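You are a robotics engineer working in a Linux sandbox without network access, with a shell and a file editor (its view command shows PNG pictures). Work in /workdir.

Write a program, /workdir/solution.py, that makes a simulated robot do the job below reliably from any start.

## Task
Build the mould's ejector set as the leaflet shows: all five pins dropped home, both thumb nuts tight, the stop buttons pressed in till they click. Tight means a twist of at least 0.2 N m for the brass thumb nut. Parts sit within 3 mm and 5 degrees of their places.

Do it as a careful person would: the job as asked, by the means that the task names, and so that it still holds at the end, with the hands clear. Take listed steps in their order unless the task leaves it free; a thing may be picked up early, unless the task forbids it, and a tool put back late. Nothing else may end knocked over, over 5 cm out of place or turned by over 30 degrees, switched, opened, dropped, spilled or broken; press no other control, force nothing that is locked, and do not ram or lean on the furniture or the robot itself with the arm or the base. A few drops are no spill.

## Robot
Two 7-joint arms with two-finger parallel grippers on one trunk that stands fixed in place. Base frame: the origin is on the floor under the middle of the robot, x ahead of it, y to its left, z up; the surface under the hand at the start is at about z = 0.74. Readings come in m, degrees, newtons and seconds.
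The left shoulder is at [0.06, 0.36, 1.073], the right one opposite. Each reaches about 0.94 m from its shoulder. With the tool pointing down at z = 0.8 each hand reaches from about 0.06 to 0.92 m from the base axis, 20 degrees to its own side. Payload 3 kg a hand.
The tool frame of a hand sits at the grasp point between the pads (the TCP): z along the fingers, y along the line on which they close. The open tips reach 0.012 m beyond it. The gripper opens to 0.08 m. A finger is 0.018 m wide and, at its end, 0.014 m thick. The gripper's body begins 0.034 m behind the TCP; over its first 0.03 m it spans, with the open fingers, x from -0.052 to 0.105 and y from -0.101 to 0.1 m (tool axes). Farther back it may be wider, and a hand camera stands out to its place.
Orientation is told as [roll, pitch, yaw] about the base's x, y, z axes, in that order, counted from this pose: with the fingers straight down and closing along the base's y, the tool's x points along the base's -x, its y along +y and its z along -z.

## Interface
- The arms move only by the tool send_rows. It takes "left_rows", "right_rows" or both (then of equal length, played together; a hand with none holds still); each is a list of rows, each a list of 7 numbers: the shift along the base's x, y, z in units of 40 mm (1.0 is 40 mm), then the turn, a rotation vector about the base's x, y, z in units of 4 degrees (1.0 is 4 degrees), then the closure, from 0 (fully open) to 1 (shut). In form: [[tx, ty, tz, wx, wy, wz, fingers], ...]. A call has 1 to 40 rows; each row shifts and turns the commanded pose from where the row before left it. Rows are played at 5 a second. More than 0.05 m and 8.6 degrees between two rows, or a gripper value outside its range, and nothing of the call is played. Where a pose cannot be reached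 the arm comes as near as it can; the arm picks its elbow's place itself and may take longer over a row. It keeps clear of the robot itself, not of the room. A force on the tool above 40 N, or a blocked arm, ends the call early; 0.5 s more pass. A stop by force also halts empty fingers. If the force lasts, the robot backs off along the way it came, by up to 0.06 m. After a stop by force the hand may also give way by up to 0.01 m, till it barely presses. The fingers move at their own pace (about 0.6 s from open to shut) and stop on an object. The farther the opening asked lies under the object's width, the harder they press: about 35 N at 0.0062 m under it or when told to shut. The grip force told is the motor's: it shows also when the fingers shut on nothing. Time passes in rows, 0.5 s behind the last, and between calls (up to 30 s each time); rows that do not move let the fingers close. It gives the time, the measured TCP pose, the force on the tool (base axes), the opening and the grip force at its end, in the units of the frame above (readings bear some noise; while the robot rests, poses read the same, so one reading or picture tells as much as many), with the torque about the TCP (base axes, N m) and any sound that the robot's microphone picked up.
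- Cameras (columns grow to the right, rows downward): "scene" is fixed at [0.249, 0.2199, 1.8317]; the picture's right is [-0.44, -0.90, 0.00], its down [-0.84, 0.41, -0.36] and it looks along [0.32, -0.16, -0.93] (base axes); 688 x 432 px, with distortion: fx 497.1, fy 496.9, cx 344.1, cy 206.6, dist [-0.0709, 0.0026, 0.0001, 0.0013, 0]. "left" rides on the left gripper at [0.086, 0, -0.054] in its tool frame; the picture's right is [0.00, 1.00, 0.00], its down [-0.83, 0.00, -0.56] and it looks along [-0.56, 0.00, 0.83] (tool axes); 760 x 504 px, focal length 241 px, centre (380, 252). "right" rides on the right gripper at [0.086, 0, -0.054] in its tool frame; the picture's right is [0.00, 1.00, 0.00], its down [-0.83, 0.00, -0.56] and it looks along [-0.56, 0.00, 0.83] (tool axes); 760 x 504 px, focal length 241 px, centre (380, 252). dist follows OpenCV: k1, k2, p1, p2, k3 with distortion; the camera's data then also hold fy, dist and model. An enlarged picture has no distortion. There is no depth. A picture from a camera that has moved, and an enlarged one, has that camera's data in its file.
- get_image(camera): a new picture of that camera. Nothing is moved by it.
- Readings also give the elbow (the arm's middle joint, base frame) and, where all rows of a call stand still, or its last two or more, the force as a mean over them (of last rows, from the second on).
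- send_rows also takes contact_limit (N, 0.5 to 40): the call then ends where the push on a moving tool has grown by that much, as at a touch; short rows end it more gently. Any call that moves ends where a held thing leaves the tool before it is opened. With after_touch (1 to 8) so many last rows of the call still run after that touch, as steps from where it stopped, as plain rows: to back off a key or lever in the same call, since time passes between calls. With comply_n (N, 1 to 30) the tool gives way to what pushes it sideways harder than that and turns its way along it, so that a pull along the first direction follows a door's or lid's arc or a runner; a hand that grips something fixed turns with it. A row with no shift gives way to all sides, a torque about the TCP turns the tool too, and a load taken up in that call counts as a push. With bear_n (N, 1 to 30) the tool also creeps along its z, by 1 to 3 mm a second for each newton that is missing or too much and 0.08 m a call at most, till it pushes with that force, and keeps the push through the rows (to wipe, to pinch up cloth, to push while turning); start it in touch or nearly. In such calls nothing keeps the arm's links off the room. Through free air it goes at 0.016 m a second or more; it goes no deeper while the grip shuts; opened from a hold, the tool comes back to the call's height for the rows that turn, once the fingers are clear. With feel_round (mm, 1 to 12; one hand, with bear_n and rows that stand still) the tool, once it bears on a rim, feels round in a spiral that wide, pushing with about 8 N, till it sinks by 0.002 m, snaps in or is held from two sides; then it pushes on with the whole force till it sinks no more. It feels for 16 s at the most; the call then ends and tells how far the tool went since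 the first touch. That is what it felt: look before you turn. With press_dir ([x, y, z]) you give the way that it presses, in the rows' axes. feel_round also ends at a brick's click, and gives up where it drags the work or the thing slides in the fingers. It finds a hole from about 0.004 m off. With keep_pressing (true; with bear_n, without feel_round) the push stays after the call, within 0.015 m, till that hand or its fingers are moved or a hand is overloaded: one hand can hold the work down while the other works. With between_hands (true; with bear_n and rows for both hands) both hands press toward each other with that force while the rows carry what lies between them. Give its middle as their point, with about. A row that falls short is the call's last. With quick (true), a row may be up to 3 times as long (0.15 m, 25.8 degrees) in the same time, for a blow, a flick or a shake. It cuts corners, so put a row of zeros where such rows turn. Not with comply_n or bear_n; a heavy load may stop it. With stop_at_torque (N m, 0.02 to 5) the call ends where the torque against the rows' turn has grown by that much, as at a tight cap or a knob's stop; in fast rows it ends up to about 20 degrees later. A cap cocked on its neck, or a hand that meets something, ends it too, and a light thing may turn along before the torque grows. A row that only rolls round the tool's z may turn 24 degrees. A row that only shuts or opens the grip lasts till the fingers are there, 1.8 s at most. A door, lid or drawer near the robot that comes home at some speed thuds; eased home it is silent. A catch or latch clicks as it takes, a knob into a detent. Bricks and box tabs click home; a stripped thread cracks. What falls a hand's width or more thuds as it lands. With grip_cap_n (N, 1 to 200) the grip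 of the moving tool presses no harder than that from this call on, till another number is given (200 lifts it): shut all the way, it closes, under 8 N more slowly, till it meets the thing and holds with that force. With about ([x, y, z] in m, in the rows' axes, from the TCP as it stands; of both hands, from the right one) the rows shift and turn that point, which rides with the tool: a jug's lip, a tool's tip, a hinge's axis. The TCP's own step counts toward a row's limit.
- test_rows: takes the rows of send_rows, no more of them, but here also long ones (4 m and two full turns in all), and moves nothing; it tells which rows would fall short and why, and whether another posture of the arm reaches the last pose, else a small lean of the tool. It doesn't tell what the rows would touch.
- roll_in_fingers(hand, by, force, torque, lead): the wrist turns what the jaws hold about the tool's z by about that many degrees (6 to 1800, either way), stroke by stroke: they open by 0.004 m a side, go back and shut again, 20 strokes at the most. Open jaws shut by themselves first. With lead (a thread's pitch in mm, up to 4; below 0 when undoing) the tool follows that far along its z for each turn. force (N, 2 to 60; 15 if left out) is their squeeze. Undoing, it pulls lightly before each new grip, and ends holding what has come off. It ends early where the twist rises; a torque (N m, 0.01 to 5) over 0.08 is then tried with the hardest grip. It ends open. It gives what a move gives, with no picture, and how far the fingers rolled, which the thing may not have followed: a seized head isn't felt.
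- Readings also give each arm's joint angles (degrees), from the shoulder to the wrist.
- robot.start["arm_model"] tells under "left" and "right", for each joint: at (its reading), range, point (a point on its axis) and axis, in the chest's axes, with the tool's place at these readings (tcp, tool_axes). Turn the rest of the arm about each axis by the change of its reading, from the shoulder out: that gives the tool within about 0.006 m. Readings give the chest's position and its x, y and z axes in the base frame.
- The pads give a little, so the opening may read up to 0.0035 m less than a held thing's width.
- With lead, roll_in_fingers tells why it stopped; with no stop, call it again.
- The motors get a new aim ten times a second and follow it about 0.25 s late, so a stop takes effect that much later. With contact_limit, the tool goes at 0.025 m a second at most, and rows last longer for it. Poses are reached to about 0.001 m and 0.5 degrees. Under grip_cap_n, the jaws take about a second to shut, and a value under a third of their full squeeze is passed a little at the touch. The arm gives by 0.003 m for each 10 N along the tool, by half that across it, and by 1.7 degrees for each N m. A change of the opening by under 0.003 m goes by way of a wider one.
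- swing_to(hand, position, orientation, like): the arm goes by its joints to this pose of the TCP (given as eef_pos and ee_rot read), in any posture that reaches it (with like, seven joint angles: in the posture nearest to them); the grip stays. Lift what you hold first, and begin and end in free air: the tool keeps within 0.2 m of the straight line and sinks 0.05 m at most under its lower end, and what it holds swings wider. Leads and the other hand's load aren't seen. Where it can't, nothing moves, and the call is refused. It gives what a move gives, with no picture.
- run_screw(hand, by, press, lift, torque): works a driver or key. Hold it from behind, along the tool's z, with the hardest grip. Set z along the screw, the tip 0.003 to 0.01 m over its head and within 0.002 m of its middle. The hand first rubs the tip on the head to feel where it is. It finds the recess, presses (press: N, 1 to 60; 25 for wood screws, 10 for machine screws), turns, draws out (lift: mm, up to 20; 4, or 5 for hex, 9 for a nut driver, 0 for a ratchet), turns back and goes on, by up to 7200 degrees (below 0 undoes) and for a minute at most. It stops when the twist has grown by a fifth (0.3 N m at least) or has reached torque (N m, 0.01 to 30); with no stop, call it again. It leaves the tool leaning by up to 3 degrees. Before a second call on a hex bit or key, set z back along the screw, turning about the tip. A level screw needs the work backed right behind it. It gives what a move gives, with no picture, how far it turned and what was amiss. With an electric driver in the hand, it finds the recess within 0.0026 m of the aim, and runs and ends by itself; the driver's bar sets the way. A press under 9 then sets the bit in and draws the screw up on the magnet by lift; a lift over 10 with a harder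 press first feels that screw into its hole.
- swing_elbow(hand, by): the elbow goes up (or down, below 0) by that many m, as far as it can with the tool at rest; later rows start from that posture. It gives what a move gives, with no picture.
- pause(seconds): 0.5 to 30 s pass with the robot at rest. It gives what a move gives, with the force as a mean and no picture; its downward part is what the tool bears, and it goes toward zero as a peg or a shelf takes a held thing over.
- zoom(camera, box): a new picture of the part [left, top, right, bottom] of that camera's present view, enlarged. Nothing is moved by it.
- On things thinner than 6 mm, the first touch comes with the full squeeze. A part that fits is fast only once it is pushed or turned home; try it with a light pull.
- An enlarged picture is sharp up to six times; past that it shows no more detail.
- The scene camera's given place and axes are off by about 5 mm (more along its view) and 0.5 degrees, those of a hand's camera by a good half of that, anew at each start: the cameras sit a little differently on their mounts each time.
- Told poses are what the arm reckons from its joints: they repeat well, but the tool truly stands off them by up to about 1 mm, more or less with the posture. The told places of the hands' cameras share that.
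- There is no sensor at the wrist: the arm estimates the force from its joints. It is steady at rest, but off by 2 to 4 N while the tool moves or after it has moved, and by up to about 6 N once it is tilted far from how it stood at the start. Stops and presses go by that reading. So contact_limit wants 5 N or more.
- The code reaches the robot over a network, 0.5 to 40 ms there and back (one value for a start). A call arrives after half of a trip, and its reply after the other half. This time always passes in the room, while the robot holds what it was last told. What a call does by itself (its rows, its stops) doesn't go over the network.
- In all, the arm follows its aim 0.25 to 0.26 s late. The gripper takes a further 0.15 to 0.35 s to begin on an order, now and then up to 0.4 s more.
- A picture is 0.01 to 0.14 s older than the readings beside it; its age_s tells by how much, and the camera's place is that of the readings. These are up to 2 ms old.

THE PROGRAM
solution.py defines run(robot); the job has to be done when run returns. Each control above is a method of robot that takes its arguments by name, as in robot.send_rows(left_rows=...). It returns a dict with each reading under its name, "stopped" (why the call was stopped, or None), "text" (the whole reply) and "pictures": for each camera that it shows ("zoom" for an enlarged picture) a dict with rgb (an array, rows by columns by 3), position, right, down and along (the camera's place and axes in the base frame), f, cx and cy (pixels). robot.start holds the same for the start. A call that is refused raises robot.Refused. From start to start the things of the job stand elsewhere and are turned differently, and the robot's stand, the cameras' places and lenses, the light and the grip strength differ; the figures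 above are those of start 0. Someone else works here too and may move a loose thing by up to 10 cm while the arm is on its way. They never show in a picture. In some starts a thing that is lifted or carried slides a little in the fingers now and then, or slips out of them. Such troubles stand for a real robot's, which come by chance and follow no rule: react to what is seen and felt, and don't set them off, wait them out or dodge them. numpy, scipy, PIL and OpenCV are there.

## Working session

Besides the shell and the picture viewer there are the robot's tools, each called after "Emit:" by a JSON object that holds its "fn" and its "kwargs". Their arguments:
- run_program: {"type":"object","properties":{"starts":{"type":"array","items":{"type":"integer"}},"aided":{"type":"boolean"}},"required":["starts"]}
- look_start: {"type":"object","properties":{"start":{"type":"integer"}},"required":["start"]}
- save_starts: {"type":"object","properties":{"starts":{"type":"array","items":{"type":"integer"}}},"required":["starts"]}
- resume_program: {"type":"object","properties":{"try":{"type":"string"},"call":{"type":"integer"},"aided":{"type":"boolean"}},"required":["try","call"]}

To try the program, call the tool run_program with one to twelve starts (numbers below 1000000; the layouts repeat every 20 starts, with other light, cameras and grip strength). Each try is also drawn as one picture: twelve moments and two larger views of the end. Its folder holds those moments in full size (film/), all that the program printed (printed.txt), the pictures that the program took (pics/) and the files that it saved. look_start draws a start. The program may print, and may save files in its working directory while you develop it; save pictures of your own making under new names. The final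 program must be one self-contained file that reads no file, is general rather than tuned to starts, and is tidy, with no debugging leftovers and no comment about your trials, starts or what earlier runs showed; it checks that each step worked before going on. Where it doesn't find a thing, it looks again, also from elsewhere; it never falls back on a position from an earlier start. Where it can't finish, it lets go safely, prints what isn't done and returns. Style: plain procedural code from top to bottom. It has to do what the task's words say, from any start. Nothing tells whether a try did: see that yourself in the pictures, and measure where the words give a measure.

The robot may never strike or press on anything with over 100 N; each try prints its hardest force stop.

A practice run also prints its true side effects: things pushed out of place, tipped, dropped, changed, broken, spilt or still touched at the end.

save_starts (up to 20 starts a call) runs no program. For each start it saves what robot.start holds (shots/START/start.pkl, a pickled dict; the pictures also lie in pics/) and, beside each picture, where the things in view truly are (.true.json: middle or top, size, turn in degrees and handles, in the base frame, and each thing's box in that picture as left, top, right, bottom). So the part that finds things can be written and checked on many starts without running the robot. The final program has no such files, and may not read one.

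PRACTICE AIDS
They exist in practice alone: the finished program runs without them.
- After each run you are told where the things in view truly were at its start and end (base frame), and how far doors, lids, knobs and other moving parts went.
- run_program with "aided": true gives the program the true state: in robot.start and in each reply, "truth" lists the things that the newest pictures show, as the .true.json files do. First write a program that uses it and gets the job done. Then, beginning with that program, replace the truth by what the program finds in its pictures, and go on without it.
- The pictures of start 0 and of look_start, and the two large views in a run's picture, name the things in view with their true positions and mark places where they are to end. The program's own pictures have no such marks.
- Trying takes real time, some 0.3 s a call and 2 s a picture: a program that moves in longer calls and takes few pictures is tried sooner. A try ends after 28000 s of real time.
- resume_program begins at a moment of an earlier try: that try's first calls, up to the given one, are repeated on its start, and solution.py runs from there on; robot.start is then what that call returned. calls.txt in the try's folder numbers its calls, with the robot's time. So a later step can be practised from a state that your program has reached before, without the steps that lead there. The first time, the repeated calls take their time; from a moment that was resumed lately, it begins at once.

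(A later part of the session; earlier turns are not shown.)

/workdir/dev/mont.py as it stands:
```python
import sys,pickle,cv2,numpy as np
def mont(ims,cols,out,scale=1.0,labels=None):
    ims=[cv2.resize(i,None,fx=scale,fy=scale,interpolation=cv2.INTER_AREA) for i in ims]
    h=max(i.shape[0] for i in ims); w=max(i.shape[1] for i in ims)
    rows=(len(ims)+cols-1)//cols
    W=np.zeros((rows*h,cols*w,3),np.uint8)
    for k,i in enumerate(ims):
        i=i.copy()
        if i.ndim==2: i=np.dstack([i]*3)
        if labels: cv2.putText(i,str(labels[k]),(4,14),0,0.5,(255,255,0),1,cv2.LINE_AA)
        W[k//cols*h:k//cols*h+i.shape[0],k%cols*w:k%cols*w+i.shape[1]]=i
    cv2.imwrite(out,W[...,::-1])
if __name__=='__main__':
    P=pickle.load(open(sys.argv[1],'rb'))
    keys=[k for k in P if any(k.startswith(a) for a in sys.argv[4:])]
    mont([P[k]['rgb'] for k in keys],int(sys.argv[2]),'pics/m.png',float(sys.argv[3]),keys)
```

```bash
cd /workdir && sed -n 300,563p src/d_work.py; cat src/z_dev.py
```

```text
def lower(goal, high, low):
    """Lowers the held part from one height over a goal to another, feeling round for the way in where it is stopped."""
    held = world["held"]
    hand, start, end = held["hand"], holding_at(goal, high), holding_at(goal, low)[2]
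    glide(hand, start)
    settle(hand, start, held["grip"][:3, 3])
    for feels in range(3):
        if feels:
            stay(hand, 3, bear_n=8, feel_round=4, press_dir=[0, 0, -1])
        if pose_now(hand)[2] > end + held["slack"] or not feels:
            glide(hand, raised(pose_now(hand), end - 3 * (low < 10)), step=4, contact_limit=8)
        print("   short", round(pose_now(hand)[2] - end, 1), bool(world["reading"]["stopped"]), world["reading"][hand + "_contact_force"])
        if pose_now(hand)[2] < end + held["slack"]:
            return True
    return False


def let_go(hand, opening):
    world["held"] = None
    set_opening(hand, opening)
    glide(hand, raised(pose_now(hand), pose_now(hand)[2] + 40), step=12)


def set_down(goals):
    """Stands the held part in one of these poses, on the table or in the pin block."""
    held = world["held"]
    hand, kind = held["hand"], held["kind"]
    goal = first_in_reach(hand, goals, inverse(held["grip"]), held["loose"], obstacles())
    high = clear_of_all(hand, holding_at(goal, 15))[2] - holding_at(goal, 0)[2]
    travel(hand, holding_at(goal, high))
    measure_grip()
    lower(goal, high, 0)
    let_go(hand, held["loose"])
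    remember(kind, goal)


def put_back():
    """Returns a part that is still in the hand to where it came from, or at least down onto what is under it."""
    held = world["held"]
    try:
        set_down([held["pose"]] + twins(held["kind"], held["pose"]))
    except Mishap:
        if world["held"]:
            world["held"], world["lost_at"] = None, pose_now(held["hand"])[:3]
            glide(held["hand"], raised(pose_now(held["hand"]), TABLE), step=5, contact_limit=8)
            let_go(held["hand"], held["loose"])


def aim(hand, kind, place):
    """Measures the set from where the hand is; returns the seat at a place, or None if the set does not show there."""
    guide = HANDLING[kind]["guide"]
    goal, pose = seat(place), seat((0, 0, {"core": TABLE, "red": RED_TOP - 12, "green": RED_TOP}[guide]))
    close_up = apply(frame(*goal[:2, 3], pose[2, 3] + SIZE[guide][2], heading(goal)), corners((-45, -45, 0), (45, 45, 0)))
    seen, share = fit(look(hand, around(guide, pose, 8) if guide == "core" or kind == "green" else close_up), guide, pose, (4, 4, 1.2, 1.5, 0, 0))
    return seen @ inverse(pose) @ goal if share > 0.35 else None


def locate_set(hand):
    """Looks for the core plate anew, in case it has been moved."""
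    core = world["things"]["core"][0]
    view = look_down(hand, apply(core, (0, 0, 160)), CORE_TOP + 220, half=220)
    fits = [fit(view, "core", pose, (3, 3, 0, 2, 0, 0)) for pose in (hunt(view, "core", 0, TABLE) if view else [])]
    seen, share = max(fits + [(core, 0.5)], key=lambda option: option[1])
    world["things"]["core"] = [turned_like(seen, core)]


def insert(place):
    """Brings the held part over its seat and lowers it till it is in; returns the seat as measured."""
    held = world["held"]
    hand, kind, high = held["hand"], held["kind"], held["entry"] + 8
    lifted = frame(0, 0, held["drop"])
    turn = inverse(lifted @ seat(place)) @ first_in_reach(hand, twins(kind, lifted @ seat(place)), inverse(held["grip"]), held["loose"], obstacles())
    spot = holding_at(seat(place) @ turn, high + 4)
    if kind not in ROUND:  # a long part would hide the set from right over it
        tool = tool_of(spot)
        outward = tool[:2, 3] - seat((0, 0, 0))[:2, 3] if kind == "rail" else (200, 0) - tool[:2, 3]
        aside = (-55, 0, 0) if kind == "red" else (-30, (45 if kind == "rail" else 75) * np.sign(tool[:2, 1] @ outward), 0)
        spot = clear_of_all(hand, raised(pose_of(hand, tool @ frame(*aside)), spot[2] + 35))
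    for _ in range(2):
        head_for(hand, spot)
        goal = aim(hand, kind, place)
        if goal is None:
            locate_set(hand)
            goal = seat(place)
        if abs(pose_now(hand) - holding_at(goal @ turn, high)).max() > 9:
            travel(hand, holding_at(goal @ turn, high + 4))
        measure_grip()
        if lower(goal @ turn, high, held["drop"]):
            return goal
        glide(hand, raised(pose_now(hand), holding_at(goal @ turn, high + 4)[2]), step=12)
    raise Mishap("the %s does not go in" % kind)


# ---------------------------------------------------------------- tightening, pressing and checking

def sweep(hand, point):
    """The lowest and highest yaw between which the open hand can turn freely over a point."""
    points, blocks, middle = hand_points(36), obstacles(), middle_yaw(hand, point)
    yaws = middle + np.arange(-132, 133, 12)
    free = [gaps(apply(tool_of([*point, yaw, 0, 0]), points), blocks).min() > 1 for yaw in yaws]
    runs = [list(group) for is_free, group in itertools.groupby(zip(yaws, free), lambda pair: pair[1]) if is_free]
    if not runs:
        raise Trouble("there is no room to turn the nut")
    longest = max(runs, key=len)
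    return longest[0][0], longest[-1][0]


def twist_rows(angle, step, closure):
    """Rows that turn the hand about its own axis; shut on a nut, it sinks with the thread."""
    count = int(np.ceil(abs(angle) / step + 1e-6))
    return [[0, 0, (angle / 360 if closure == 1 else 0) / 40 / count, 0, 0, angle / 4 / count, closure]] * count


def resisting_twist(hand):
    """Turns the nut on in small steps; returns the greatest twist that it bore, in N m."""
    readings = []
    for opening, steps in ((36, 4), (0, 12)):
        set_opening(hand, opening)
        for _ in range(steps):
            play(hand, twist_rows(-3, 1.6, world["closure"][hand]))
            readings.append(world["reading"][hand + "_ft_torque"][2])
    print("   twist", np.array(readings))
    return max(readings[4:]) - np.mean(readings[:4])


def tighten(hand, goal):
    """Runs the nut that the hand holds on its stud down, stroke by stroke, and turns it tight."""
    world["held"] = None
    low, high = sweep(hand, apply(goal, (0, 0, 22)))
    turned, due = 0.0, False
    if abs(pose_now(hand)[4]) > 3:
        let_go(hand, 36)
        travel(hand, np.array([*apply(goal, (0, 0, 45)), high, 0, 0]))
    elif pose_now(hand)[3] > low + 20:
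        turned = pose_now(hand)[3] - low
        play(hand, twist_rows(-turned, 12, 1), stop_at_torque=0.4)
    while turned < 2 * NUT_TURN:
        world["closure"][hand] = closure = 1 - 36 / 80
        play(hand, [[0] * 6 + [closure]] * 2 + twist_rows(high - pose_now(hand)[3], 23, closure))
        start = np.array([*apply(goal, (0, 0, 16 + max(NUT_TURN - turned, 0) / 360)), high, 0, 0])
        if abs(pose_now(hand) - start).max() > 1.2:
            glide(hand, start, step=8)
            settle(hand, start, within=0.6)
        tight = due and resisting_twist(hand) >= 0.2
        set_opening(hand, 0)
        if opening_now(hand) < 15:
            world["lost_at"] = goal[:3, 3]
            let_go(hand, 36)
            raise Mishap("the nut is not on its stud")
        left = pose_now(hand)[3] - low
        if tight:
            play(hand, twist_rows(-left, 8, 1))
            return
        play(hand, twist_rows(-(left if due else min(left, NUT_TURN + 25 - turned)), 23, 1), stop_at_torque=0.4)
        turned += high - pose_now(hand)[3]
        due = turned > NUT_TURN
    raise Trouble("the nut does not come tight")


def clicked():
    return world["heard"][-1:] in (["snap"], ["click"])


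def press(hand):
    """Presses on the button under the hand, harder and harder, till it clicks."""
    for force in (14, 22, 32):
        if not clicked():
            stay(hand, 8, bear_n=force)


def push_home(hand, kind, place):
    """Pushes a part down with the fingertips; astride the post, if it is a spring."""
    opening, top = 13 * (kind == "spring"), apply(seat(place), (0, 0, SIZE[kind][2] + 15))
    poses = [frame(*top, yaw) for yaw in range(0, 360, 10)]
    pose = pose_of(hand, first_in_reach(hand, poses, DOWN, opening, obstacles(also=[(kind, seat(place))])) @ DOWN)
    glide(hand, raised(pose_now(hand), top[2] + 70))
    set_opening(hand, opening)
    travel(hand, raised(pose, top[2] + 70))
    glide(hand, raised(pose, top[2] - 5), step=5, contact_limit=10)
    if kind == "button" and pose_now(hand)[2] < top[2] + 4:
        press(hand)
    glide(hand, raised(pose_now(hand), top[2] + 50), step=12)
    set_opening(hand, 40)


def sits_right(hand, kind, place):
    """Whether the hand's camera shows a part down in its place."""
    goal = seat(place)
    view = look(hand, around(kind, goal, 15))
    if kind == "spring":
        fits = [fit_outline(view, kind, goal, outline, [0, 1, 2]) for outline in patches(view, kind)]
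        print("   twist check", kind, [((seen - goal)[:3, 3], round(misfit, 2)) for seen, misfit in fits])
        return any(misfit < 0.8 and abs(seen - goal)[:3, 3].max() < 4 for seen, misfit in fits)
    seen, share = fit(view, kind, goal, (3, 3, 0, 0 if kind in ROUND else 1, 0, 0))
    print("   twist check", kind, (seen - goal)[:3, 3], round(share, 2), has_colour(view, kind, seen))
    return share > 0.35 and distance(seen[:, 3], goal[:, 3]) < 2.5 and has_colour(view, kind, seen)


def check(hand, kind, place):
    """Makes sure that a part is home, with a push if need be. A part that has got away is a mishap."""
    if (kind != "button" or clicked()) and sits_right(hand, kind, place):
        return
    print("CHECK FAILED", kind)
    if kind != "nut":
        push_home(hand, kind, place)
    known = loose(kind)
    view = look_down(hand, apply(seat(place), (0, 0, 100)), CORE_TOP + 190)
    for pose in examine(view, kind) if view else []:
        if not any(same_place(kind, pose, other) for other in known) and np.linalg.norm(middle_of(kind, pose) - middle_of(kind, seat(place))) > 6:
            remember(kind, pose)
            raise Mishap("the %s is not in its place" % kind)


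# ---------------------------------------------------------------- the job

def build(kind, place):
    """One step of the leaflet, tried again after each mishap."""
    for _ in range(12):
        try:
            if kind == "red" and any(shut_in(rail, STEPS[:-2]) for rail in loose("rail")):
                fetch("rail", None)
                continue
            if not fetch(kind, seat(place)):
                continue
            held, world["heard"] = world["held"], []
            goal = insert(place)
            if kind == "nut":
                tighten(held["hand"], goal)
            if kind == "button":
                press(held["hand"])
            let_go(held["hand"], held["loose"])
            check(held["hand"], kind, place)
            world["built"].append((kind, place))
            return
        except Mishap as mishap:
            print("Trying again:", mishap)
            if world["held"]:
                put_back()
    raise Trouble("the %s could not be put in" % kind)


def start(robot):
    world.clear()
    world.update(robot=robot, reading=robot.start, held=None, busy="right", built=[], balance={}, heard=[], failed=[],
                 lost_at=np.array([540.0, 0.0, TABLE]), things={kind: [] for kind in SIZE},
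                 racked={kind: list(slots) for kind, slots in RACK_SLOTS.items()},
                 closure={hand: 0.0 for hand in HANDS}, correction={hand: np.zeros(6) for hand in HANDS})


def run(robot):
    start(robot)
    try:
        survey()
        for hand in HANDS:
            calibrate(hand)
        for kind, place in STEPS:
            build(kind, place)
    except (Trouble, robot.Refused) as trouble:
        if world["held"]:
            put_back()
        print("Stopped: %s. Not built in: %s." % (trouble, ", ".join(step[0] for step in STEPS if step not in world["built"])))
    park(world["busy"])


# ================= development harness
import pickle as _pk, time as _time, traceback as _tb, copy as _copy
np.set_printoptions(precision=2, suppress=True, linewidth=170)
import builtins as _bi
_F = open("detail.txt", "w")
def print(*a, **k):
    _bi.print(*a, **k, file=_F, flush=True)
    t = " ".join(map(str, a))
    if not t.startswith(("    fit", "      #", "   got", "   short", "==", "survey", "calibrate", "   twist")) and t: _bi.print(("#%d " % _L["n"] + t)[:1500 if "Traceback" in t else 170])
_L = {"n": 0, "log": [], "snap": {}}
class _Robot:
    def __init__(s, r): s.r = r; s.start = r.start; s.Refused = r.Refused
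    def __getattr__(s, name):
        def call(**k):
            _L["n"] += 1
            t0 = _time.time()
            out = getattr(s.r, name)(**k)
            _L.setdefault("wall", []).append((_L["n"], name, t0, _time.time(), out.get("clock")))
            extra = [l for l in out["text"].split("\n") if not l.startswith(("left", "right", "chest", "clock")) and l.strip()]
            if name in ("send_rows", "roll_in_fingers") and extra and not (len(extra) == 1 and "contact_limit" in k and "as much as was asked" in extra[0]):
                print("      #%d" % _L["n"], name, " | ".join(extra)[:260])
            _L["log"].append(("call", _L["n"], name, {a: b for a, b in k.items() if "rows" not in a}, {a: b for a, b in out.items() if a not in ("pictures", "arm_model")}))
            return out
        return call
_develop = develop
def develop(hand, picture, tool, opening):
    v = _develop(hand, picture, tool, opening); v["n"] = _L["n"]
    _L["log"].append(("view", _L["n"], hand, {k: x for k, x in picture.items() if k != "rgb"}, tool, opening, world["correction"][hand].copy(), world["balance"][hand]))
    return v
_fit = fit
def fit(view, kind, pose, spans, about=None):
    t = _time.process_time(); out, share = _fit(view, kind, pose, spans, about)
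    A = frame(*pose[:3, 3]) if about is None else about
    D = inverse(A) @ out @ inverse(pose) @ A
    if kind != "hole":
        print("    fit #%d %s%s" % (view["n"], kind, "" if about is None else " held"), D[:3, 3], Rotation.from_matrix(D[:3, :3]).as_euler("xyz", degrees=True), "share %.2f" % share, out[:3, 3].round(1), "%.1fs" % (_time.process_time() - t))
    _L["log"].append(("fit", view["n"], kind, pose, spans, about, (), out, share))
    return out, share
_calibrate = calibrate
def calibrate(hand):
    s = _calibrate(hand); print("calibrate", hand, s.x, "rms %.2f" % np.sqrt((s.fun[6:] ** 2).mean()), len(s.fun[6:]) // 2); return s
_survey = survey
def survey(*a, **k):
    _survey(*a, **k); print("survey #%d" % _L["n"], {k: [(*p[:2, 3].round().astype(int).tolist(), round(heading(p))) for p in v] for k, v in world["things"].items() if v})
_build = build
def build(kind, place):
    _L["snap"][_L["n"]] = _copy.deepcopy({k: v for k, v in world.items() if k not in ("robot", "reading")})
    print("== %s %s  #%d t=%.0f" % (kind, place, _L["n"], world["reading"]["clock"])); return _build(kind, place)
_take = take
def take(way):
    print("   got plan #%d" % _L["n"], way["kind"], way["hand"], "rest", rest_of(way["kind"], way["pose"]), middle_of(way["kind"], way["pose"]).round(), "cost %.0f" % way["cost"], "aside" if way["goals"] else "")
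    _take(way); print("   got #%d" % _L["n"], way["hand"], pose_now(way["hand"]).round(1), "w %.1f" % opening_now(way["hand"]))
_refine = refine
def refine(view, kind, pose, reach):
    out = _refine(view, kind, pose, reach)
    if kind == "spring" or out is None: print("    fit #%d refine" % view["n"], kind, None if out is None else (out - pose)[:3, 3])
    return out
_examine = examine
def examine(view, kind):
    out = _examine(view, kind); print("    fit #%d examine" % view["n"], kind, [(rest_of(kind, p), middle_of(kind, p).round(), abs(p[2, :3]).max().round(3)) for p in out]); return out
_search = search
def search(kind):
    _L["snap"][_L["n"]] = _copy.deepcopy({k: v for k, v in world.items() if k not in ("robot", "reading")})
    print("   search #%d" % _L["n"], kind, world["lost_at"].round()); _search(kind); print("   found #%d" % _L["n"], [(rest_of(kind, p), middle_of(kind, p).round()) for p in loose(kind)])
_run = run
_RESUME = None
def run(robot):
    global start, survey, calibrate, STEPS
    if _RESUME:
        _start, _s, _c = start, survey, calibrate
        def start(r):
            _start(r); world.update(_pk.loads(_RESUME[1])); _L["n"] = _RESUME[0]
        def survey(*a, **k):
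            globals()["survey"] = _s
        def calibrate(h): pass
        STEPS = [s for s in STEPS if s not in _pk.loads(_RESUME[1])["built"]]
    try:
        _run(_Robot(robot))
    except Exception:
        print(_tb.format_exc())
    finally:
        _pk.dump(_L, open("log.pkl", "wb"))
    print("calls", _L["n"], "cpu %.0f" % _time.process_time(), "built", len(world["built"]))
    print(("." * 99 + "\n") * 0, end="")
```

```bash
cd /workdir && cat dev/x_slip.py; cat dev/xs.py; cat dev/mk.py; ls dev; ls runs | tail -30
```

```text
# ---- experiment: each part is let fall once on its way
_KINDS = __KINDS__
STEPS = [s for s in STEPS if s[0] in _KINDS]
_X = {"armed": None, "done": set(), "step": None}
_take2, _play, _build2, _check = take, play, build, check
def take(way):
    _take2(way)
    if _X["step"] not in _X["done"] and way["kind"] == _X["step"][0] and not way["goals"]:
        rng = _X.setdefault("rng", np.random.default_rng(int(abs(world["things"]["core"][0][0, 3]) * 100) + __SEED__))
        _X["done"].add(_X["step"]); _X["armed"] = int(rng.integers(1, 10))
def play(hand, rows, **options):
    if _X["armed"] is not None and world["held"]:
        if _X["armed"] >= len(rows) - 1 and pose_now(hand)[2] < 860:
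            _X["armed"] = 0
        k = min(_X["armed"], len(rows) - 1); _X["armed"] = None
        held, world["held"] = world["held"], None; before = tool_now(hand)[:3, 3]
        c = max(1 - (held["width"] + 16) / 80, 0)
        _play(hand, rows[:k] + [r[:6] + [c] for r in rows[k:k + 4]], **options); world["closure"][hand] = c
        world["lost_at"] = (tool_now(hand)[:3, 3] + before) / 2
        print("DROP", held["kind"], before.round(), tool_now(hand)[:3, 3].round())
        raise Mishap("dropped")
    return _play(hand, rows, **options)
def tighten(hand, goal): pass
def check(hand, kind, place):
    if kind != "nut": _check(hand, kind, place)
def build(kind, place):
    _X["step"] = (kind, place)
    if _X.get("skip") and kind != "rail": return
    try:
        _build2(kind, place)
    except Trouble as t:
        print("TROUBLE", t)
        if world["held"]: put_back()
        _X["skip"] = _X.get("skip") or kind in ("spring", "red", "green")
        STEPS.remove((kind, place)); STEPS.insert(0, None and 0 or ("leaflet", (0, 0, 0)))
"""xs.py SEED kinds...: appends the slip experiment to solution.py"""
import sys
s=open('/workdir/dev/x_slip.py').read().replace('__SEED__',sys.argv[1]).replace('__KINDS__',repr(tuple(sys.argv[2:])))
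open('/workdir/solution.py','a').write(s)
"""mk.py [final | RUN CALL]: writes solution.py from src/"""
import glob,sys,pickle
fs=sorted(glob.glob('/workdir/src/[a-y]_*.py'))
s=''.join(open(f).read() for f in fs)
if sys.argv[1:]!=['final']:
    z=open('/workdir/src/z_dev.py').read()
    if len(sys.argv)>2:
        L=pickle.load(open(f'/workdir/runs/{sys.argv[1]}/log.pkl','rb')); n=int(sys.argv[2])
        z=z.replace('_RESUME = None','_RESUME = (%d, %r)'%(n,pickle.dumps(L['snap'][n])))
    s+=z
open('/workdir/solution.py','w').write(s)
compile(s,'solution.py','exec')
ba.py
ba2.py
ba3.py
calR.pkl
calls.py
ex.py
hand.py
lay.py
layouts.pkl
lib0.py
lib1.py
mask.py
mk.py
mont.py
multi.py
nut.py
nut2.py
nut3.py
pts.py
raw.py
reach.pkl
reach.py
show.py
slips.py
t1.py
t2.py
t3.py
t4.py
t5.py
t6.py
t7.py
t8.py
truth.py
x_drop.py
x_feel.py
x_nut.py
x_slip.py
xs.py
025_start22
025_start24
025_start27
025_start34
025_start39
026_start23
026_start33
026_start58
027_start19
027_start20
027_start21
027_start24
027_start25
027_start28
027_start29
027_start30
027_start31
027_start32
027_start33
027_start58
028_start0
028_start1
028_start2
028_start3
028_start4
028_start5
028_start6
028_start7
028_start8
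028_start9
```

View /workdir/start0/pics/000_scene.png

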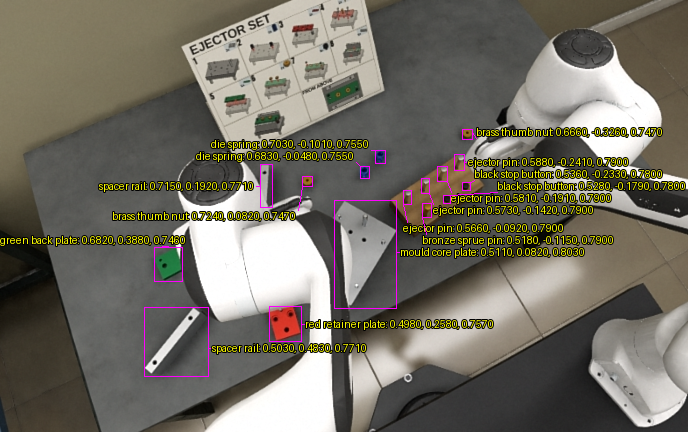

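```bash
cd /workdir && for s in 0 1 2 3 4 5 6 7 8 9; do echo "--- $s"; grep -v "^    fit\|^      #\|   short\|twist\|calibrate" runs/028_start$s/detail.txt | grep -i "TROUBLE\|calls" | cut -c1-200; done; ls runs/028_start2; cat dev/show.py; cat dev/raw.py; cat dev/ex.py
```

```text
--- 0
TROUBLE the red could not be put in
calls 294 cpu 45 built 4
--- 1
TROUBLE the green could not be put in
TROUBLE there is no room to take the rail
TROUBLE there is no room to take the rail
calls 204 cpu 45 built 3
--- 2
TROUBLE no spring is to be seen
TROUBLE no rail is to be seen
calls 311 cpu 234 built 2
--- 3
TROUBLE the spring could not be put in
TROUBLE there is no room to take the rail
calls 199 cpu 45 built 2
--- 4
TROUBLE the spring could not be put in
calls 200 cpu 54 built 3
--- 5
calls 349 cpu 67 built 8
--- 6
calls 313 cpu 57 built 8
--- 7
TROUBLE there is no room to take the nut
calls 288 cpu 52 built 7
--- 8
TROUBLE the spring could not be put in
TROUBLE no rail is to be seen
calls 159 cpu 193 built 2
--- 9
calls 317 cpu 49 built 8
calls.txt
detail.txt
film
film.png
log.pkl
pics
printed.txt
solution.py
"""show.py RUN cols scale n1 n2 ... : pictures by call number with the fits drawn"""
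import pickle,sys,glob,cv2,numpy as np
sys.path.insert(0,'/workdir/dev')
from mont import mont
exec(''.join(open(f).read() for f in sorted(glob.glob('/workdir/src/[a-y]_*.py'))))
np.set_printoptions(precision=2,suppress=True,linewidth=170)
def load(run): return pickle.load(open(f'/workdir/runs/{run}/log.pkl','rb'))
def getview(run,L,n,corr=None):
    _,_,hand,pic,tool,op,c,bal=[e for e in L['log'] if e[0]=='view' and e[1]==n][0]
    fs=sorted((f for f in glob.glob(f'/workdir/runs/{run}/pics/*.png') if not f.split('/')[-1].startswith('000_')),key=lambda f:int(f.split('/')[-1].split('_')[0]))
    order=[e[1] for e in L['log'] if e[0]=='call' and e[2] in('zoom','get_image')]
    f=fs[len(fs)-len(order)+order.index(n)]
    pic=dict(pic,rgb=cv2.imread(f)[...,::-1].copy())
    world.setdefault('correction',{})[hand]=c if corr is None else corr; world.setdefault('balance',{})[hand]=bal
    world.setdefault('things',{k:[] for k in SIZE}); world.setdefault('built',[]); world.setdefault('racked',{})
    return develop(hand,pic,tool,op)
def draw(im,v,kind,pose,col,r=1):
    P,_=edges(kind,pose,v['at'])
    for q in project(v,apply(pose,P)): cv2.circle(im,(int((q[0]-.5)*8),int((q[1]-.5)*8)),int(8*r),col,-1,cv2.LINE_AA,3)
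if __name__=='__main__':
    run=sys.argv[1]; L=load(run); ims=[]; ns=list(map(int,sys.argv[4:]))
    for n in ns:
        v=getview(run,L,n); im=v['raw']['rgb'].copy()
        for e in L['log']:
            if e[0]=='fit' and e[1]==n:
                draw(im,v,e[2],e[3],(255,255,0)); draw(im,v,e[2],e[7],(0,255,255),1.5)
        ims.append(im)
    mont(ims,int(sys.argv[2]),'/workdir/pics/m.png',float(sys.argv[3]),ns)
import sys; sys.path.insert(0,'/workdir/dev')
import glob,pickle,cv2,numpy as np
from mont import mont
ims=[];names=[]
for a in sys.argv[3:]:
    run,n=a.split(':'); n=int(n); run=run if '_' in run else run.replace('s','_start')
    L=pickle.load(open(f'/workdir/runs/{run}/log.pkl','rb'))
    fs=sorted((f for f in glob.glob(f'/workdir/runs/{run}/pics/*.png') if not f.split('/')[-1].startswith('000_')),key=lambda f:int(f.split('/')[-1].split('_')[0]))
    order=[e[1] for e in L['log'] if e[0]=='call' and e[2] in('zoom','get_image')]
    ims.append(cv2.imread(fs[len(fs)-len(order)+order.index(n)])[...,::-1].copy()); names.append(a)
mont(ims,int(sys.argv[1]),'/workdir/pics/m.png',float(sys.argv[2]),names)
import sys; sys.path.insert(0,'/workdir/dev')
from t3 import *
ims=[]
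for a in sys.argv[1:]:
    run,n,kind=a.split(':'); n=int(n); run=run.replace('s','_start'); L=load(run); setworld(L,min(k for k in L['snap'] if k>=n) if run<'024' else n); v=getview(run,L,n)
    im=v['raw']['rgb'].copy()
    if kind in PAINTED:
        for o in patches(v,kind): cv2.polylines(im,[o.astype(np.int32)],True,(255,255,0),1)
    for p in examine(v,kind):
        draw(im,v,kind,p,(0,255,255),1.5); print(a,middle_of(kind,p),None if kind in PAINTED else fit(v,kind,p,(1,1,0,.5,0,0))[1])
    ims.append(im)
mont(ims,2,'/workdir/pics/m.png',0.75,sys.argv[1:])
```

```bash
cd /workdir && for s in 3 4 8; do echo "--- $s"; grep -v "^      #\|   short\|twist\|calibrate" runs/028_start$s/detail.txt | cut -c1-220 | head -90; done
```

```text
--- 3
    fit #10 rack [ 0.81 -1.51  0.  ] [0.   0.   0.32] share 0.74 [ 717.6 -342.5  740. ] 0.3s
survey #10 {'core': [(614, -75, 77)], 'rack': [(718, -343, -96)], 'red': [(674, 146, 136)], 'green': [(568, 456, 131)], 'rail': [(847, 398, -111), (482, 73, -7)], 'spring': [(464, -60, 0), (504, -332, 0)], 'nut': [(513, 
== spring (70, 0, 813.0)  #31 t=54
    fit #33 refine spring [ 1.73 -3.72  0.  ]
   got plan #33 spring right rest 0 [ 505. -335.  755.] cost 4 
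    fit #36 refine spring [-0.1  -0.83  0.  ]
   got #40 right [ 505.1 -336.6  792.6   29.7    0.4    0.2] w 19.4
DROP spring [ 505. -337.  793.] [601. -72. 913.]
Trying again: dropped
   search #42 spring [ 553. -204.  853.]
    fit #44 examine spring [(1, array([ 584., -190.,  750.]), np.float64(1.0)), (0, array([469., -66., 755.]), np.float64(1.0))]
   found #44 [(1, array([ 584., -190.,  750.])), (0, array([469., -66., 755.]))]
    fit #46 refine spring [-0.23 -0.62  0.  ]
   got plan #46 spring right rest 0 [469. -66. 755.] cost 4 
    fit #49 refine spring [-0.74 -0.3   0.  ]
   got #53 right [467.6 -67.1 792.3  -4.4  -0.3  -0.3] w 18.4
    fit #56 core [-0.2  -0.53 -0.19] [ 0.    0.   -0.01] share 0.84 [609.4 -75.6 739.8] 0.4s
== spring (-70, 0, 813.0)  #66 t=98
    fit #68 refine spring None
    fit #68 examine spring [(1, array([ 582., -190.,  750.]), np.float64(1.0))]
Trying again: the spring is not where it was
    fit #70 refine spring [ 0.17 -0.09  0.  ]
   got plan #70 spring right rest 1 [ 582. -190.  750.] cost 54 
    fit #73 refine spring [-0.41 -0.93  0.  ]
   got #77 right [ 581.4 -194.2  780.5   66.3  -23.5    0.3] w 19.4
DROP spring [ 581. -194.  780.] [ 584. -186.  917.]
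Trying again: dropped
   search #79 spring [ 582. -190.  849.]
    fit #81 examine spring [(1, array([ 671., -238.,  750.]), np.float64(1.0))]
   found #81 [(1, array([ 671., -238.,  750.]))]
    fit #83 refine spring [-1.05  0.04  0.  ]
   got plan #83 spring right rest 1 [ 671. -238.  750.] cost 34 aside
    fit #86 refine spring [-0.91 -0.09  0.  ]
   got #90 right [ 670.1 -238.8  778.7  -22.6    0.     0.1] w 29.6
    fit #103 refine spring [ 0.51 -0.12  0.  ]
   got plan #103 spring right rest 1 [ 556. -375.  750.] cost 27 
    fit #106 refine spring [ 0.42 -1.15  0.  ]
   got #110 right [ 554.3 -379.1  780.2   60.5  -24.2    0.3] w 18.4
    fit #113 core [ 0.08 -0.53 -0.2 ] [ 0.    0.   -0.17] share 0.86 [609.7 -75.6 739.8] 0.3s
CHECK FAILED spring
    fit #128 examine spring [(0, array([ 588., -131.,  828.]), np.float64(1.0))]
Trying again: the spring is not in its place
    fit #130 refine spring None
    fit #130 examine spring [(0, array([ 588., -131.,  828.]), np.float64(1.0))]
Trying again: the spring is not where it was
    fit #132 refine spring None
    fit #132 examine spring [(0, array([ 588., -131.,  828.]), np.float64(1.0))]
Trying again: the spring is not where it was
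    fit #134 refine spring None
    fit #134 examine spring [(0, array([ 588., -131.,  828.]), np.float64(1.0))]
Trying again: the spring is not where it was
    fit #136 refine spring None
    fit #136 examine spring [(0, array([ 588., -131.,  828.]), np.float64(1.0))]
Trying again: the spring is not where it was
    fit #138 refine spring None
    fit #138 examine spring [(0, array([ 588., -131.,  828.]), np.float64(1.0))]
Trying again: the spring is not where it was
    fit #140 refine spring None
    fit #140 examine spring [(0, array([ 588., -131.,  828.]), np.float64(1.0))]
Trying again: the spring is not where it was
    fit #142 refine spring None
    fit #142 examine spring [(0, array([ 588., -131.,  828.]), np.float64(1.0))]
Trying again: the spring is not where it was
    fit #144 refine spring None
    fit #144 examine spring [(0, array([ 588., -131.,  828.]), np.float64(1.0))]
Trying again: the spring is not where it was
TROUBLE the spring could not be put in
== rail (0, 55, 813.0)  #144 t=201
    fit #147 rail [-0.16 -0.97  0.  ] [ 0.   0.  -0.2] share 1.00 [482.7  68.2 740. ] 0.2s
   got plan #147 rail left rest 0 [483.  68. 771.] cost 2 
    fit #150 rail [-0.15  0.02  0.  ] [0.   0.   0.05] share 1.00 [482.5  68.2 740. ] 0.1s
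   got #154 left [483.1  68.  826.   -6.5   0.3   0.1] w 18.0
DROP rail [483.  68. 826.] [494.  -2. 909.]
Trying again: dropped
   search #156 rail [488.  33. 868.]
    fit #158 rail [ 0.01 -0.4   0.  ] [ 0.    0.   -0.58] share 1.00 [485.2  24.6 740. ] 0.1s
    fit #158 rail [0.5  0.36 0.  ] [0.   0.   1.41] share 0.37 [491.7  36.2 740. ] 0.2s
    fit #158 rail [-1.24  0.28  0.  ] [0.   0.   1.49] share 0.52 [471.9  33.7 740. ] 0.1s
    fit #158 rail [-0.74  0.45 -0.  ] [0.   0.   1.46] share 0.56 [504.8  11.1 740. ] 0.1s
    fit #158 rail [ 4.12 -1.67  0.  ] [ 0.    0.   -0.54] share 0.54 [479.9  -1.5 749. ] 0.1s
    fit #158 rail [ 1.01 -0.38  0.  ] [ 0.   0.  -0.8] share 0.56 [310.6  79.3 749. ] 0.1s
    fit #158 rail [ 2.18 -1.12  0.  ] [ 0.    0.   -0.58] share 0.54 [456.4  14.6 749. ] 0.1s
    fit #158 rail [-0.77  0.94  0.  ] [ 0.    0.   -0.88] share 0.95 [ 598.7 -219.5  749. ] 0.1s
    fit #158 rail [ 1.85 -0.53  0.  ] [ 0.   0.  -0.9] share 0.33 [561.3 -17.6 813. ] 0.1s
    fit #158 rail [-0.45  0.66  0.  ] [ 0.    0.   -0.93] share 0.57 [549.9 -37.9 822. ] 0.1s
    fit #158 rail [-0.42 -0.11  0.  ] [0.   0.   1.12] share 0.56 [544.2 -62.9 822. ] 0.1s
    fit #158 examine rail [(0, array([485.,  25., 771.]), np.float64(1.0))]
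   found #158 [(0, array([847., 398., 771.])), (0, array([485.,  25., 771.]))]
    fit #160 rail [-0.12 -0.37  0.  ] [0.   0.   0.02] share 0.98 [485.1  24.3 740. ] 0.2s
   got plan #160 rail left rest 0 [485.  24. 771.] cost 2 
--- 4
    fit #8 rack [1.42 0.27 0.  ] [0.   0.   0.15] share 0.92 [ 592.2 -238.4  740. ] 0.3s
    fit #10 rack [-0.98 -1.98  0.  ] [ 0.    0.   -0.07] share 1.00 [ 594.5 -240.8  740. ] 0.3s
survey #10 {'core': [(513, 14, -82)], 'rack': [(595, -241, -87)], 'red': [(353, 71, 68)], 'green': [(600, 249, 9)], 'rail': [(419, 482, -60), (701, 373, -23)], 'spring': [(612, 1, 0), (494, -156, 0)], 'nut': [(462, -219,
== spring (70, 0, 813.0)  #28 t=52
    fit #30 refine spring [1.47 2.35 0.  ]
   got plan #30 spring right rest 0 [613.   3. 755.] cost 8 
    fit #33 refine spring [ 0.34 -0.1   0.  ]
   got #37 right [613.1   3.  794.2   9.9  12.2   0.1] w 19.6
DROP spring [613.   3. 794.] [516. -56. 908.]
Trying again: dropped
   search #39 spring [565. -26. 851.]
    fit #41 rack [ 0.01 10.75  0.  ] [ 0.    0.   -0.16] share 0.97 [ 595.9 -239.1  740. ] 0.2s
    fit #41 examine spring [(0, array([532., -46., 828.]), np.float64(1.0)), (0, array([ 496., -155.,  755.]), np.float64(1.0))]
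   found #41 [(0, array([532., -46., 828.])), (0, array([ 496., -155.,  755.]))]
    fit #43 refine spring [-0.19 -0.02  0.  ]
   got plan #43 spring right rest 0 [532. -46. 828.] cost 8 
   got #51 right [531.4 -46.1 867.5  26.2  12.   -0. ] w 18.2
    fit #54 core [ 0.16  0.3  -0.61] [0.   0.   0.01] share 0.87 [507.9  13.8 739.4] 0.3s
== spring (-70, 0, 813.0)  #64 t=96
    fit #66 rack [-7.97 -0.31  0.  ] [ 0.    0.   -0.17] share 1.00 [ 596.1 -239.3  740. ] 0.2s
    fit #66 refine spring [-0.15  0.76  0.  ]
   got plan #66 spring right rest 0 [ 496. -155.  755.] cost 16 
    fit #69 refine spring [-0.44 -0.21  0.  ]
   got #74 right [ 495.5 -155.3  795.6   50.   -23.8   -0.1] w 18.6
DROP spring [ 496. -155.  796.] [497.  48. 916.]
Trying again: dropped
   search #76 spring [496. -53. 856.]
    fit #78 rack [-2.75  9.92  0.  ] [ 0.    0.   -0.65] share 0.98 [ 595.8 -239.6  740. ] 0.2s
    fit #78 examine spring []
    fit #80 examine spring [(1, array([449., 835., 750.]), np.float64(1.0)), (0, array([499., -45., 828.]), np.float64(1.0))]
   found #80 [(1, array([449., 835., 750.])), (0, array([499., -45., 828.]))]
    fit #82 refine spring None
    fit #82 examine spring []
Trying again: the spring is not where it was
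    fit #85 refine spring None
    fit #85 examine spring []
Trying again: the spring is not where it was
   search #85 spring [449. 835. 750.]
    fit #87 examine spring []
    fit #89 examine spring []
    fit #91 examine spring []
    fit #93 examine spring []
    fit #95 examine spring []
    fit #97 examine spring []
    fit #99 examine spring []
    fit #101 examine spring []
    fit #103 examine spring []
    fit #105 examine spring [(1, array([503., -49., 823.]), np.float64(1.0))]
   found #105 [(1, array([503., -49., 823.]))]
    fit #108 refine spring None
    fit #108 examine spring [(1, array([502., -41., 823.]), np.float64(1.0))]
Trying again: the spring is not where it was
    fit #110 refine spring None
    fit #110 examine spring []
Trying again: the spring is not where it was
   search #110 spring [502. -41. 823.]
    fit #112 rack [-3.16  8.15  0.  ] [ 0.    0.   -0.03] share 0.99 [ 596.  -239.3  740. ] 0.2s
    fit #112 examine spring []
    fit #114 examine spring [(0, array([499., -45., 828.]), np.float64(1.0))]
   found #114 [(0, array([499., -45., 828.]))]
    fit #116 refine spring None
    fit #116 examine spring [(0, array([499., -45., 828.]), np.float64(1.0))]
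Trying again: the spring is not where it was
    fit #118 refine spring None
    fit #118 examine spring [(0, array([499., -45., 828.]), np.float64(1.0))]
Trying again: the spring is not where it was
    fit #120 refine spring None
    fit #120 examine spring [(0, array([499., -45., 828.]), np.float64(1.0))]
Trying again: the spring is not where it was
    fit #122 refine spring None
    fit #122 examine spring [(0, array([499., -45., 828.]), np.float64(1.0))]
Trying again: the spring is not where it was
    fit #124 refine spring None
    fit #124 examine spring [(0, array([499., -45., 828.]), np.float64(1.0))]
Trying again: the spring is not where it was
    fit #126 refine spring None
    fit #126 examine spring [(0, array([499., -45., 828.]), np.float64(1.0))]
Trying again: the spring is not where it was
    fit #128 refine spring None
    fit #128 examine spring []
Trying again: the spring is not where it was
TROUBLE the spring could not be put in
== rail (0, 55, 813.0)  #128 t=210
    fit #131 rail [0.98 0.09 0.  ] [ 0.    0.   -0.05] share 0.93 [696.7 373.9 740. ] 0.2s
   got plan #131 rail left rest 0 [697. 374. 771.] cost 1 
    fit #134 rail [ 0.22 -0.15  0.  ] [0.   0.   0.04] share 0.98 [696.9 373.8 740. ] 0.1s
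   got #138 left [696.7 373.5 825.4 -23.   -0.1  -0.1] w 17.9
DROP rail [697. 374. 825.] [681. 305. 882.]
Trying again: dropped
   search #140 rail [689. 339. 854.]
--- 8
    fit #8 rack [0.4  0.17 0.  ] [0.   0.   0.03] share 0.93 [ 599.9 -238.1  740. ] 0.2s
    fit #10 rack [-0.82 -0.67  0.  ] [0.   0.   0.21] share 0.84 [ 597.9 -237.   740. ] 0.3s
survey #10 {'core': [(631, 34, 80)], 'rack': [(598, -237, -82)], 'red': [(448, 204, 52)], 'green': [(489, 355, 162)], 'rail': [(649, 305, -62), (515, 468, -1)], 'spring': [(467, -121, 0), (462, -327, 0)], 'nut': [(695, -
== spring (70, 0, 813.0)  #28 t=52
    fit #30 refine spring [ 4.34 -3.01  0.  ]
   got plan #30 spring right rest 0 [ 471. -124.  755.] cost 4 
    fit #33 refine spring [ 0.89 -0.11  0.  ]
   got #37 right [ 472.4 -123.4  793.5  -19.8   -0.2   -0.1] w 19.5
DROP spring [ 472. -123.  794.] [566.   3. 876.]
Trying again: dropped
   search #39 spring [519. -60. 835.]
    fit #41 rack [-2.87 10.27  0.  ] [ 0.    0.   -0.44] share 0.92 [ 600.3 -239.9  740. ] 0.2s
    fit #41 examine spring [(1, array([996., 872., 750.]), np.float64(1.0)), (0, array([520., -58., 755.]), np.float64(1.0)), (0, array([ 465., -330.,  755.]), np.float64(1.0))]
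   found #41 [(1, array([996., 872., 750.])), (0, array([520., -58., 755.])), (0, array([ 465., -330.,  755.]))]
    fit #43 refine spring [-0.19  1.83  0.  ]
   got plan #43 spring right rest 0 [ 465. -328.  755.] cost 4 
    fit #46 refine spring [0.78 0.49 0.  ]
   got #53 right [ 465.4 -327.9  792.8    7.5    0.1    0. ] w 18.2
    fit #56 core [ 0.39 -0.13  0.12] [ 0.    0.   -0.05] share 0.80 [630.2  35.3 740.1] 0.3s
== spring (-70, 0, 813.0)  #66 t=103
Trying again: the left hand found no place to look at the spring from
Trying again: the left hand found no place to look at the spring from
Trying again: the left hand found no place to look at the spring from
Trying again: the left hand found no place to look at the spring from
Trying again: the left hand found no place to look at the spring from
Trying again: the left hand found no place to look at the spring from
Trying again: the left hand found no place to look at the spring from
Trying again: the left hand found no place to look at the spring from
Trying again: the left hand found no place to look at the spring from
Trying again: the left hand found no place to look at the spring from
Trying again: the left hand found no place to look at the spring from
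Trying again: the left hand found no place to look at the spring from
TROUBLE the spring could not be put in
== rail (0, 55, 813.0)  #66 t=103
    fit #69 rail [-0.07  1.3   0.  ] [ 0.    0.   -0.05] share 0.88 [514.8 469.1 740. ] 0.2s
   got plan #69 rail left rest 0 [515. 469. 771.] cost 2 
    fit #72 rail [0.29 0.03 0.  ] [0.   0.   0.03] share 0.95 [515.1 469.1 740. ] 0.1s
   got #76 left [514.1 468.6 825.2  -1.2  -0.2   0.1] w 17.9
DROP rail [514. 469. 825.] [520. 263. 909.]
Trying again: dropped
   search #78 rail [517. 366. 867.]
    fit #80 rail [-0.21 -0.4  -0.  ] [0.   0.   0.03] share 0.82 [648.8 299.6 740. ] 0.1s
    fit #80 rail [0.08 0.46 0.  ] [ 0.    0.   -1.96] share 0.55 [640.7 314.8 740. ] 0.1s
    fit #80 rail [ 0.05 -1.62  0.  ] [ 0.    0.   -0.15] share 0.51 [638.3 319.9 740. ] 0.2s
    fit #80 rail [ 0.47 -0.55  0.  ] [0.   0.   0.91] share 0.82 [517.5 342.6 752. ] 0.2s
    fit #80 rail [-1.04  0.23  0.  ] [0.   0.   0.76] share 0.48 [496.8 354.2 752. ] 0.1s
    fit #80 rail [-0.28 -0.21  0.  ] [0.   0.   0.86] share 0.48 [538.4 330.9 752. ] 0.1s
    fit #80 rail [ 1.23 -0.71  0.  ] [ 0.    0.   -1.04] share 0.45 [494.9 321.9 761. ] 0.1s
    fit #80 rail [-0.4   0.01  0.  ] [ 0.    0.   -1.03] share 0.43 [517.3 309.4 761. ] 0.1s
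    fit #80 examine rail [(0, array([649., 300., 771.]), np.float64(1.0)), (0, array([518., 343., 783.]), np.float64(1.0))]
   found #80 [(0, array([649., 300., 771.])), (0, array([518., 343., 783.]))]
    fit #82 rail [ 0.21 -0.52  0.  ] [ 0.    0.   -0.06] share 0.88 [649.1 299.  740. ] 0.2s
   got plan #82 rail left rest 0 [649. 299. 771.] cost 1 
    fit #85 rail [0.6  0.04 0.  ] [0.   0.   0.05] share 0.97 [649.7 299.1 740. ] 0.1s
   got #89 left [649.8 299.1 826.4 -62.    0.1   0. ] w 17.9
    fit #92 core [-0.04 -0.33 -0.37] [ 0.    0.   -0.15] share 0.74 [629.8  35.1 739.6] 0.4s
    fit #94 rail held [-0.1   0.05  0.29] [-0.03 -0.31  0.02] share 1.00 [575.4  45.3 837.9] 0.2s
    fit #100 rail [-0.31 -0.37  0.  ] [ 0.   0.  -0.3] share 0.91 [575.4  44.8 813. ] 0.1s
== rail (0, -55, 813.0)  #100 t=158
    fit #102 rail [ 0.22 -0.05  0.  ] [ 0.    0.   -0.08] share 0.90 [517.7 342.6 752. ] 0.2s
   got plan #102 rail left rest 0 [518. 343. 783.] cost 17 
    fit #105 rail [ 0.2  -0.36  0.  ] [ 0.    0.   -0.01] share 0.98 [517.9 342.2 752. ] 0.1s
   got #109 left [517.7 341.9 837.6 -29.2  -0.1  -0.1] w 17.9
DROP rail [518. 342. 838.] [603. 194. 945.]
Trying again: dropped
   search #111 rail [560. 268. 891.]
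    fit #113 rail [ 0.16 -0.07  0.  ] [ 0.    0.   -0.06] share 0.39 [657.4 129.6 740. ] 0.1s
    fit #113 rail [0.63 0.92 0.  ] [0.   0.   0.94] share 0.40 [576.2 275.8 740. ] 0.1s
    fit #113 rail [1.64 0.48 0.  ] [0.   0.   0.96] share 0.35 [567.6 281.4 740. ] 0.2s
    fit #113 rail [ 1.53  1.01 -0.  ] [0.   0.   0.02] share 0.33 [644.3 131.9 740. ] 0.1s
    fit #113 rail [0.79 0.68 0.  ] [ 0.    0.   -1.07] share 0.54 [532.  204.5 749. ] 0.1s
    fit #113 examine rail []
    fit #115 rail [-2.14  2.15  0.  ] [ 0.  0. -1.] share 0.27 [563.6  87.5 740. ] 0.2s
    fit #115 rail [ 1.32 -2.63  0.  ] [0.   0.   3.92] share 0.30 [564.6  72.  740. ] 0.1s
    fit #115 rail [-2.77  0.36  0.  ] [ 0.    0.   -0.72] share 0.34 [565.3  96.6 740. ] 0.1s
    fit #115 rail [ 3.09 -2.02  0.  ] [ 0.    0.   -2.38] share 0.19 [560.4  24.6 740. ] 0.1s
    fit #115 rail [-0.08 -1.64  0.  ] [0.  0.  1.2] share 0.70 [532.2 205.9 749. ] 0.1s
    fit #115 rail [ 1.4   0.51 -0.  ] [ 0.    0.   -0.17] share 0.58 [560.5  74.  822. ] 0.1s
    fit #115 rail [ 0.44 -3.17 -0.  ] [ 0.    0.   -0.16] share 0.43 [558.4  61.9 822. ] 0.1s
    fit #115 rail [ 0.27 -3.79 -0.  ] [ 0.    0.   -0.15] share 0.47 [554.6  40.9 822. ] 0.1s
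    fit #115 rail [ 1.16  0.08 -0.  ] [ 0.    0.   -0.12] share 0.47 [551.9  25.6 822. ] 0.1s
    fit #115 examine rail []
    fit #117 rail [-1.49 -1.31  0.  ] [0.   0.   0.56] share 0.34 [527.1 208.  740. ] 0.2s
    fit #117 rail [-0.63  0.7   0.  ] [0.   0.   0.47] share 0.33 [549.6 193.2 740. ] 0.1s
    fit #117 rail [ 2.58 -0.75  0.  ] [ 0.    0.   -0.95] share 0.55 [532.6 206.4 749. ] 0.1s
    fit #117 rail [ 0.92  0.67 -0.  ] [ 0.    0.   -0.51] share 0.56 [629.3  62.4 822. ] 0.1s
    fit #117 rail [ 1.47 -0.73 -0.  ] [0.   0.   0.04] share 0.58 [569.8  73.  822. ] 0.1s
    fit #117 examine rail []
    fit #119 rail [-0.39  0.55  0.  ] [0.   0.   0.31] share 0.37 [527.4 206.2 740. ] 0.1s
    fit #119 rail [ 0.93 -0.37  0.  ] [0.   0.   0.36] share 0.33 [507.1 219.7 740. ] 0.1s
```

```bash
cd /workdir && python3 dev/raw.py 3 0.7 028s3:128 028s3:130 028s4:78 028s4:80 028s4:116 028s8:41 028s8:115 028s0:113 028s1:100 2>&1 | tail -3; cat dev/t3.py | head -40
```

```text
"""refine on the old inspect / pre-grasp views, against the truth"""
import sys,time,collections; sys.path.insert(0,'/workdir/dev')
from show import *
NAME={'spring':'spring','nut':'nut','red':'red','green':'green','rail':'rail','pin':'ejector','sprue':'sprue','button':'button','core':'core'}
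def truth_near(L,n,kind,p):
    T=[t for e in L['log'] if e[0]=='call' and e[1]==n for t in e[4].get('truth',[]) if NAME[kind] in t['name']]
    T.sort(key=lambda t:distance(1000*np.array(t['centre']),p)); return T[0] if T else None
def setworld(L,n):
    k=max(k for k in L['snap'] if k<=n); import copy
    world.update(copy.deepcopy(L['snap'][k])); world.update(failed=[],upset=False,held=None)
if __name__=='__main__':
  kinds=sys.argv[1].split(',')
  for run in sorted(glob.glob('/workdir/runs/024_*')):
    run=run.split('/')[-1]; L=load(run)
    for e in L['log']:
        if e[0]=='fit' and e[2] in kinds and e[5] is None and e[4][2]==0 and e[1]>min(L['snap']):
            setworld(L,e[1]); v=getview(run,L,e[1]); kind=e[2]; t=truth_near(L,e[1],kind,e[3][:,3])
            if kind=='spring':
                middle=project(v,middle_of(kind,e[3])); o=sorted(patches(v,kind),key=lambda o:distance(o.mean(0),middle))
                if not o: print(run,e[1],'no patch'); continue
                p,m=fit_outline(v,kind,e[3],o[0],[0,1]); s=study(v,kind,o[0],obstacles(but=[(kind,q) for q in loose(kind)]))
                print(run,e[1],e[4][0],'misfit %.2f'%m,'err',p[:2,3]-1000*np.array(t['centre'][:2]),'old',e[7][:2,3]-1000*np.array(t['centre'][:2]),t['tilt'],None if s is None else (rest_of(kind,s),middle_of(kind,s)))
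            else:
                p,sh=fit(v,kind,e[3],e[4]); print(run,e[1],kind,e[4][0],'share %.2f old %.2f'%(sh,e[8]),'err',p[:2,3]-1000*np.array(t['centre'][:2]),'old',e[7][:2,3]-1000*np.array(t['centre'][:2]))
```

```bash
cd /workdir && grep -n "fit #" runs/028_start1/detail.txt | grep -i "green" | head -20 | cut -c1-200; grep -n "fit #" runs/028_start0/detail.txt | grep -i "red" | head -30 | cut -c1-200
```

```text
65:    fit #133 green [ 2.39 -1.47  0.  ] [ 0.    0.   -0.13] share 0.59 [381.1 319.9 740. ] 0.4s
67:    fit #136 green [0.31 0.91 0.  ] [0.   0.   0.23] share 0.91 [381.5 320.8 740. ] 0.2s
72:    fit #145 examine green [(0, array([398., 103., 856.]), np.float64(0.682))]
74:    fit #147 refine green None
75:    fit #147 examine green [(0, array([401., 106., 863.]), np.float64(0.854))]
77:    fit #149 refine green None
78:    fit #149 examine green []
81:    fit #151 examine green [(0, array([402., 111., 867.]), np.float64(0.774))]
83:    fit #153 refine green None
84:    fit #153 examine green []
87:    fit #155 examine green [(0, array([402., 114., 873.]), np.float64(0.719))]
89:    fit #157 refine green None
90:    fit #157 examine green []
93:    fit #159 examine green [(0, array([402., 109., 864.]), np.float64(0.777))]
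95:    fit #161 refine green None
96:    fit #161 examine green []
99:    fit #163 examine green [(0, array([402., 113., 870.]), np.float64(0.743))]
101:    fit #165 refine green None
102:    fit #165 examine green []
105:    fit #167 examine green [(0, array([402., 112., 870.]), np.float64(0.738))]
43:    fit #100 red [-1.76  0.33  0.  ] [ 0.    0.   -0.59] share 0.79 [498.3 257.  740. ] 0.4s
45:    fit #103 red [0.05 0.85 0.  ] [ 0.    0.   -0.01] share 0.96 [498.3 257.9 740. ] 0.2s
50:    fit #111 examine red [(0, array([522., 292., 759.]), np.float64(0.72))]
53:    fit #116 refine red None
54:    fit #116 examine red [(0, array([521., 292., 762.]), np.float64(0.73))]
```

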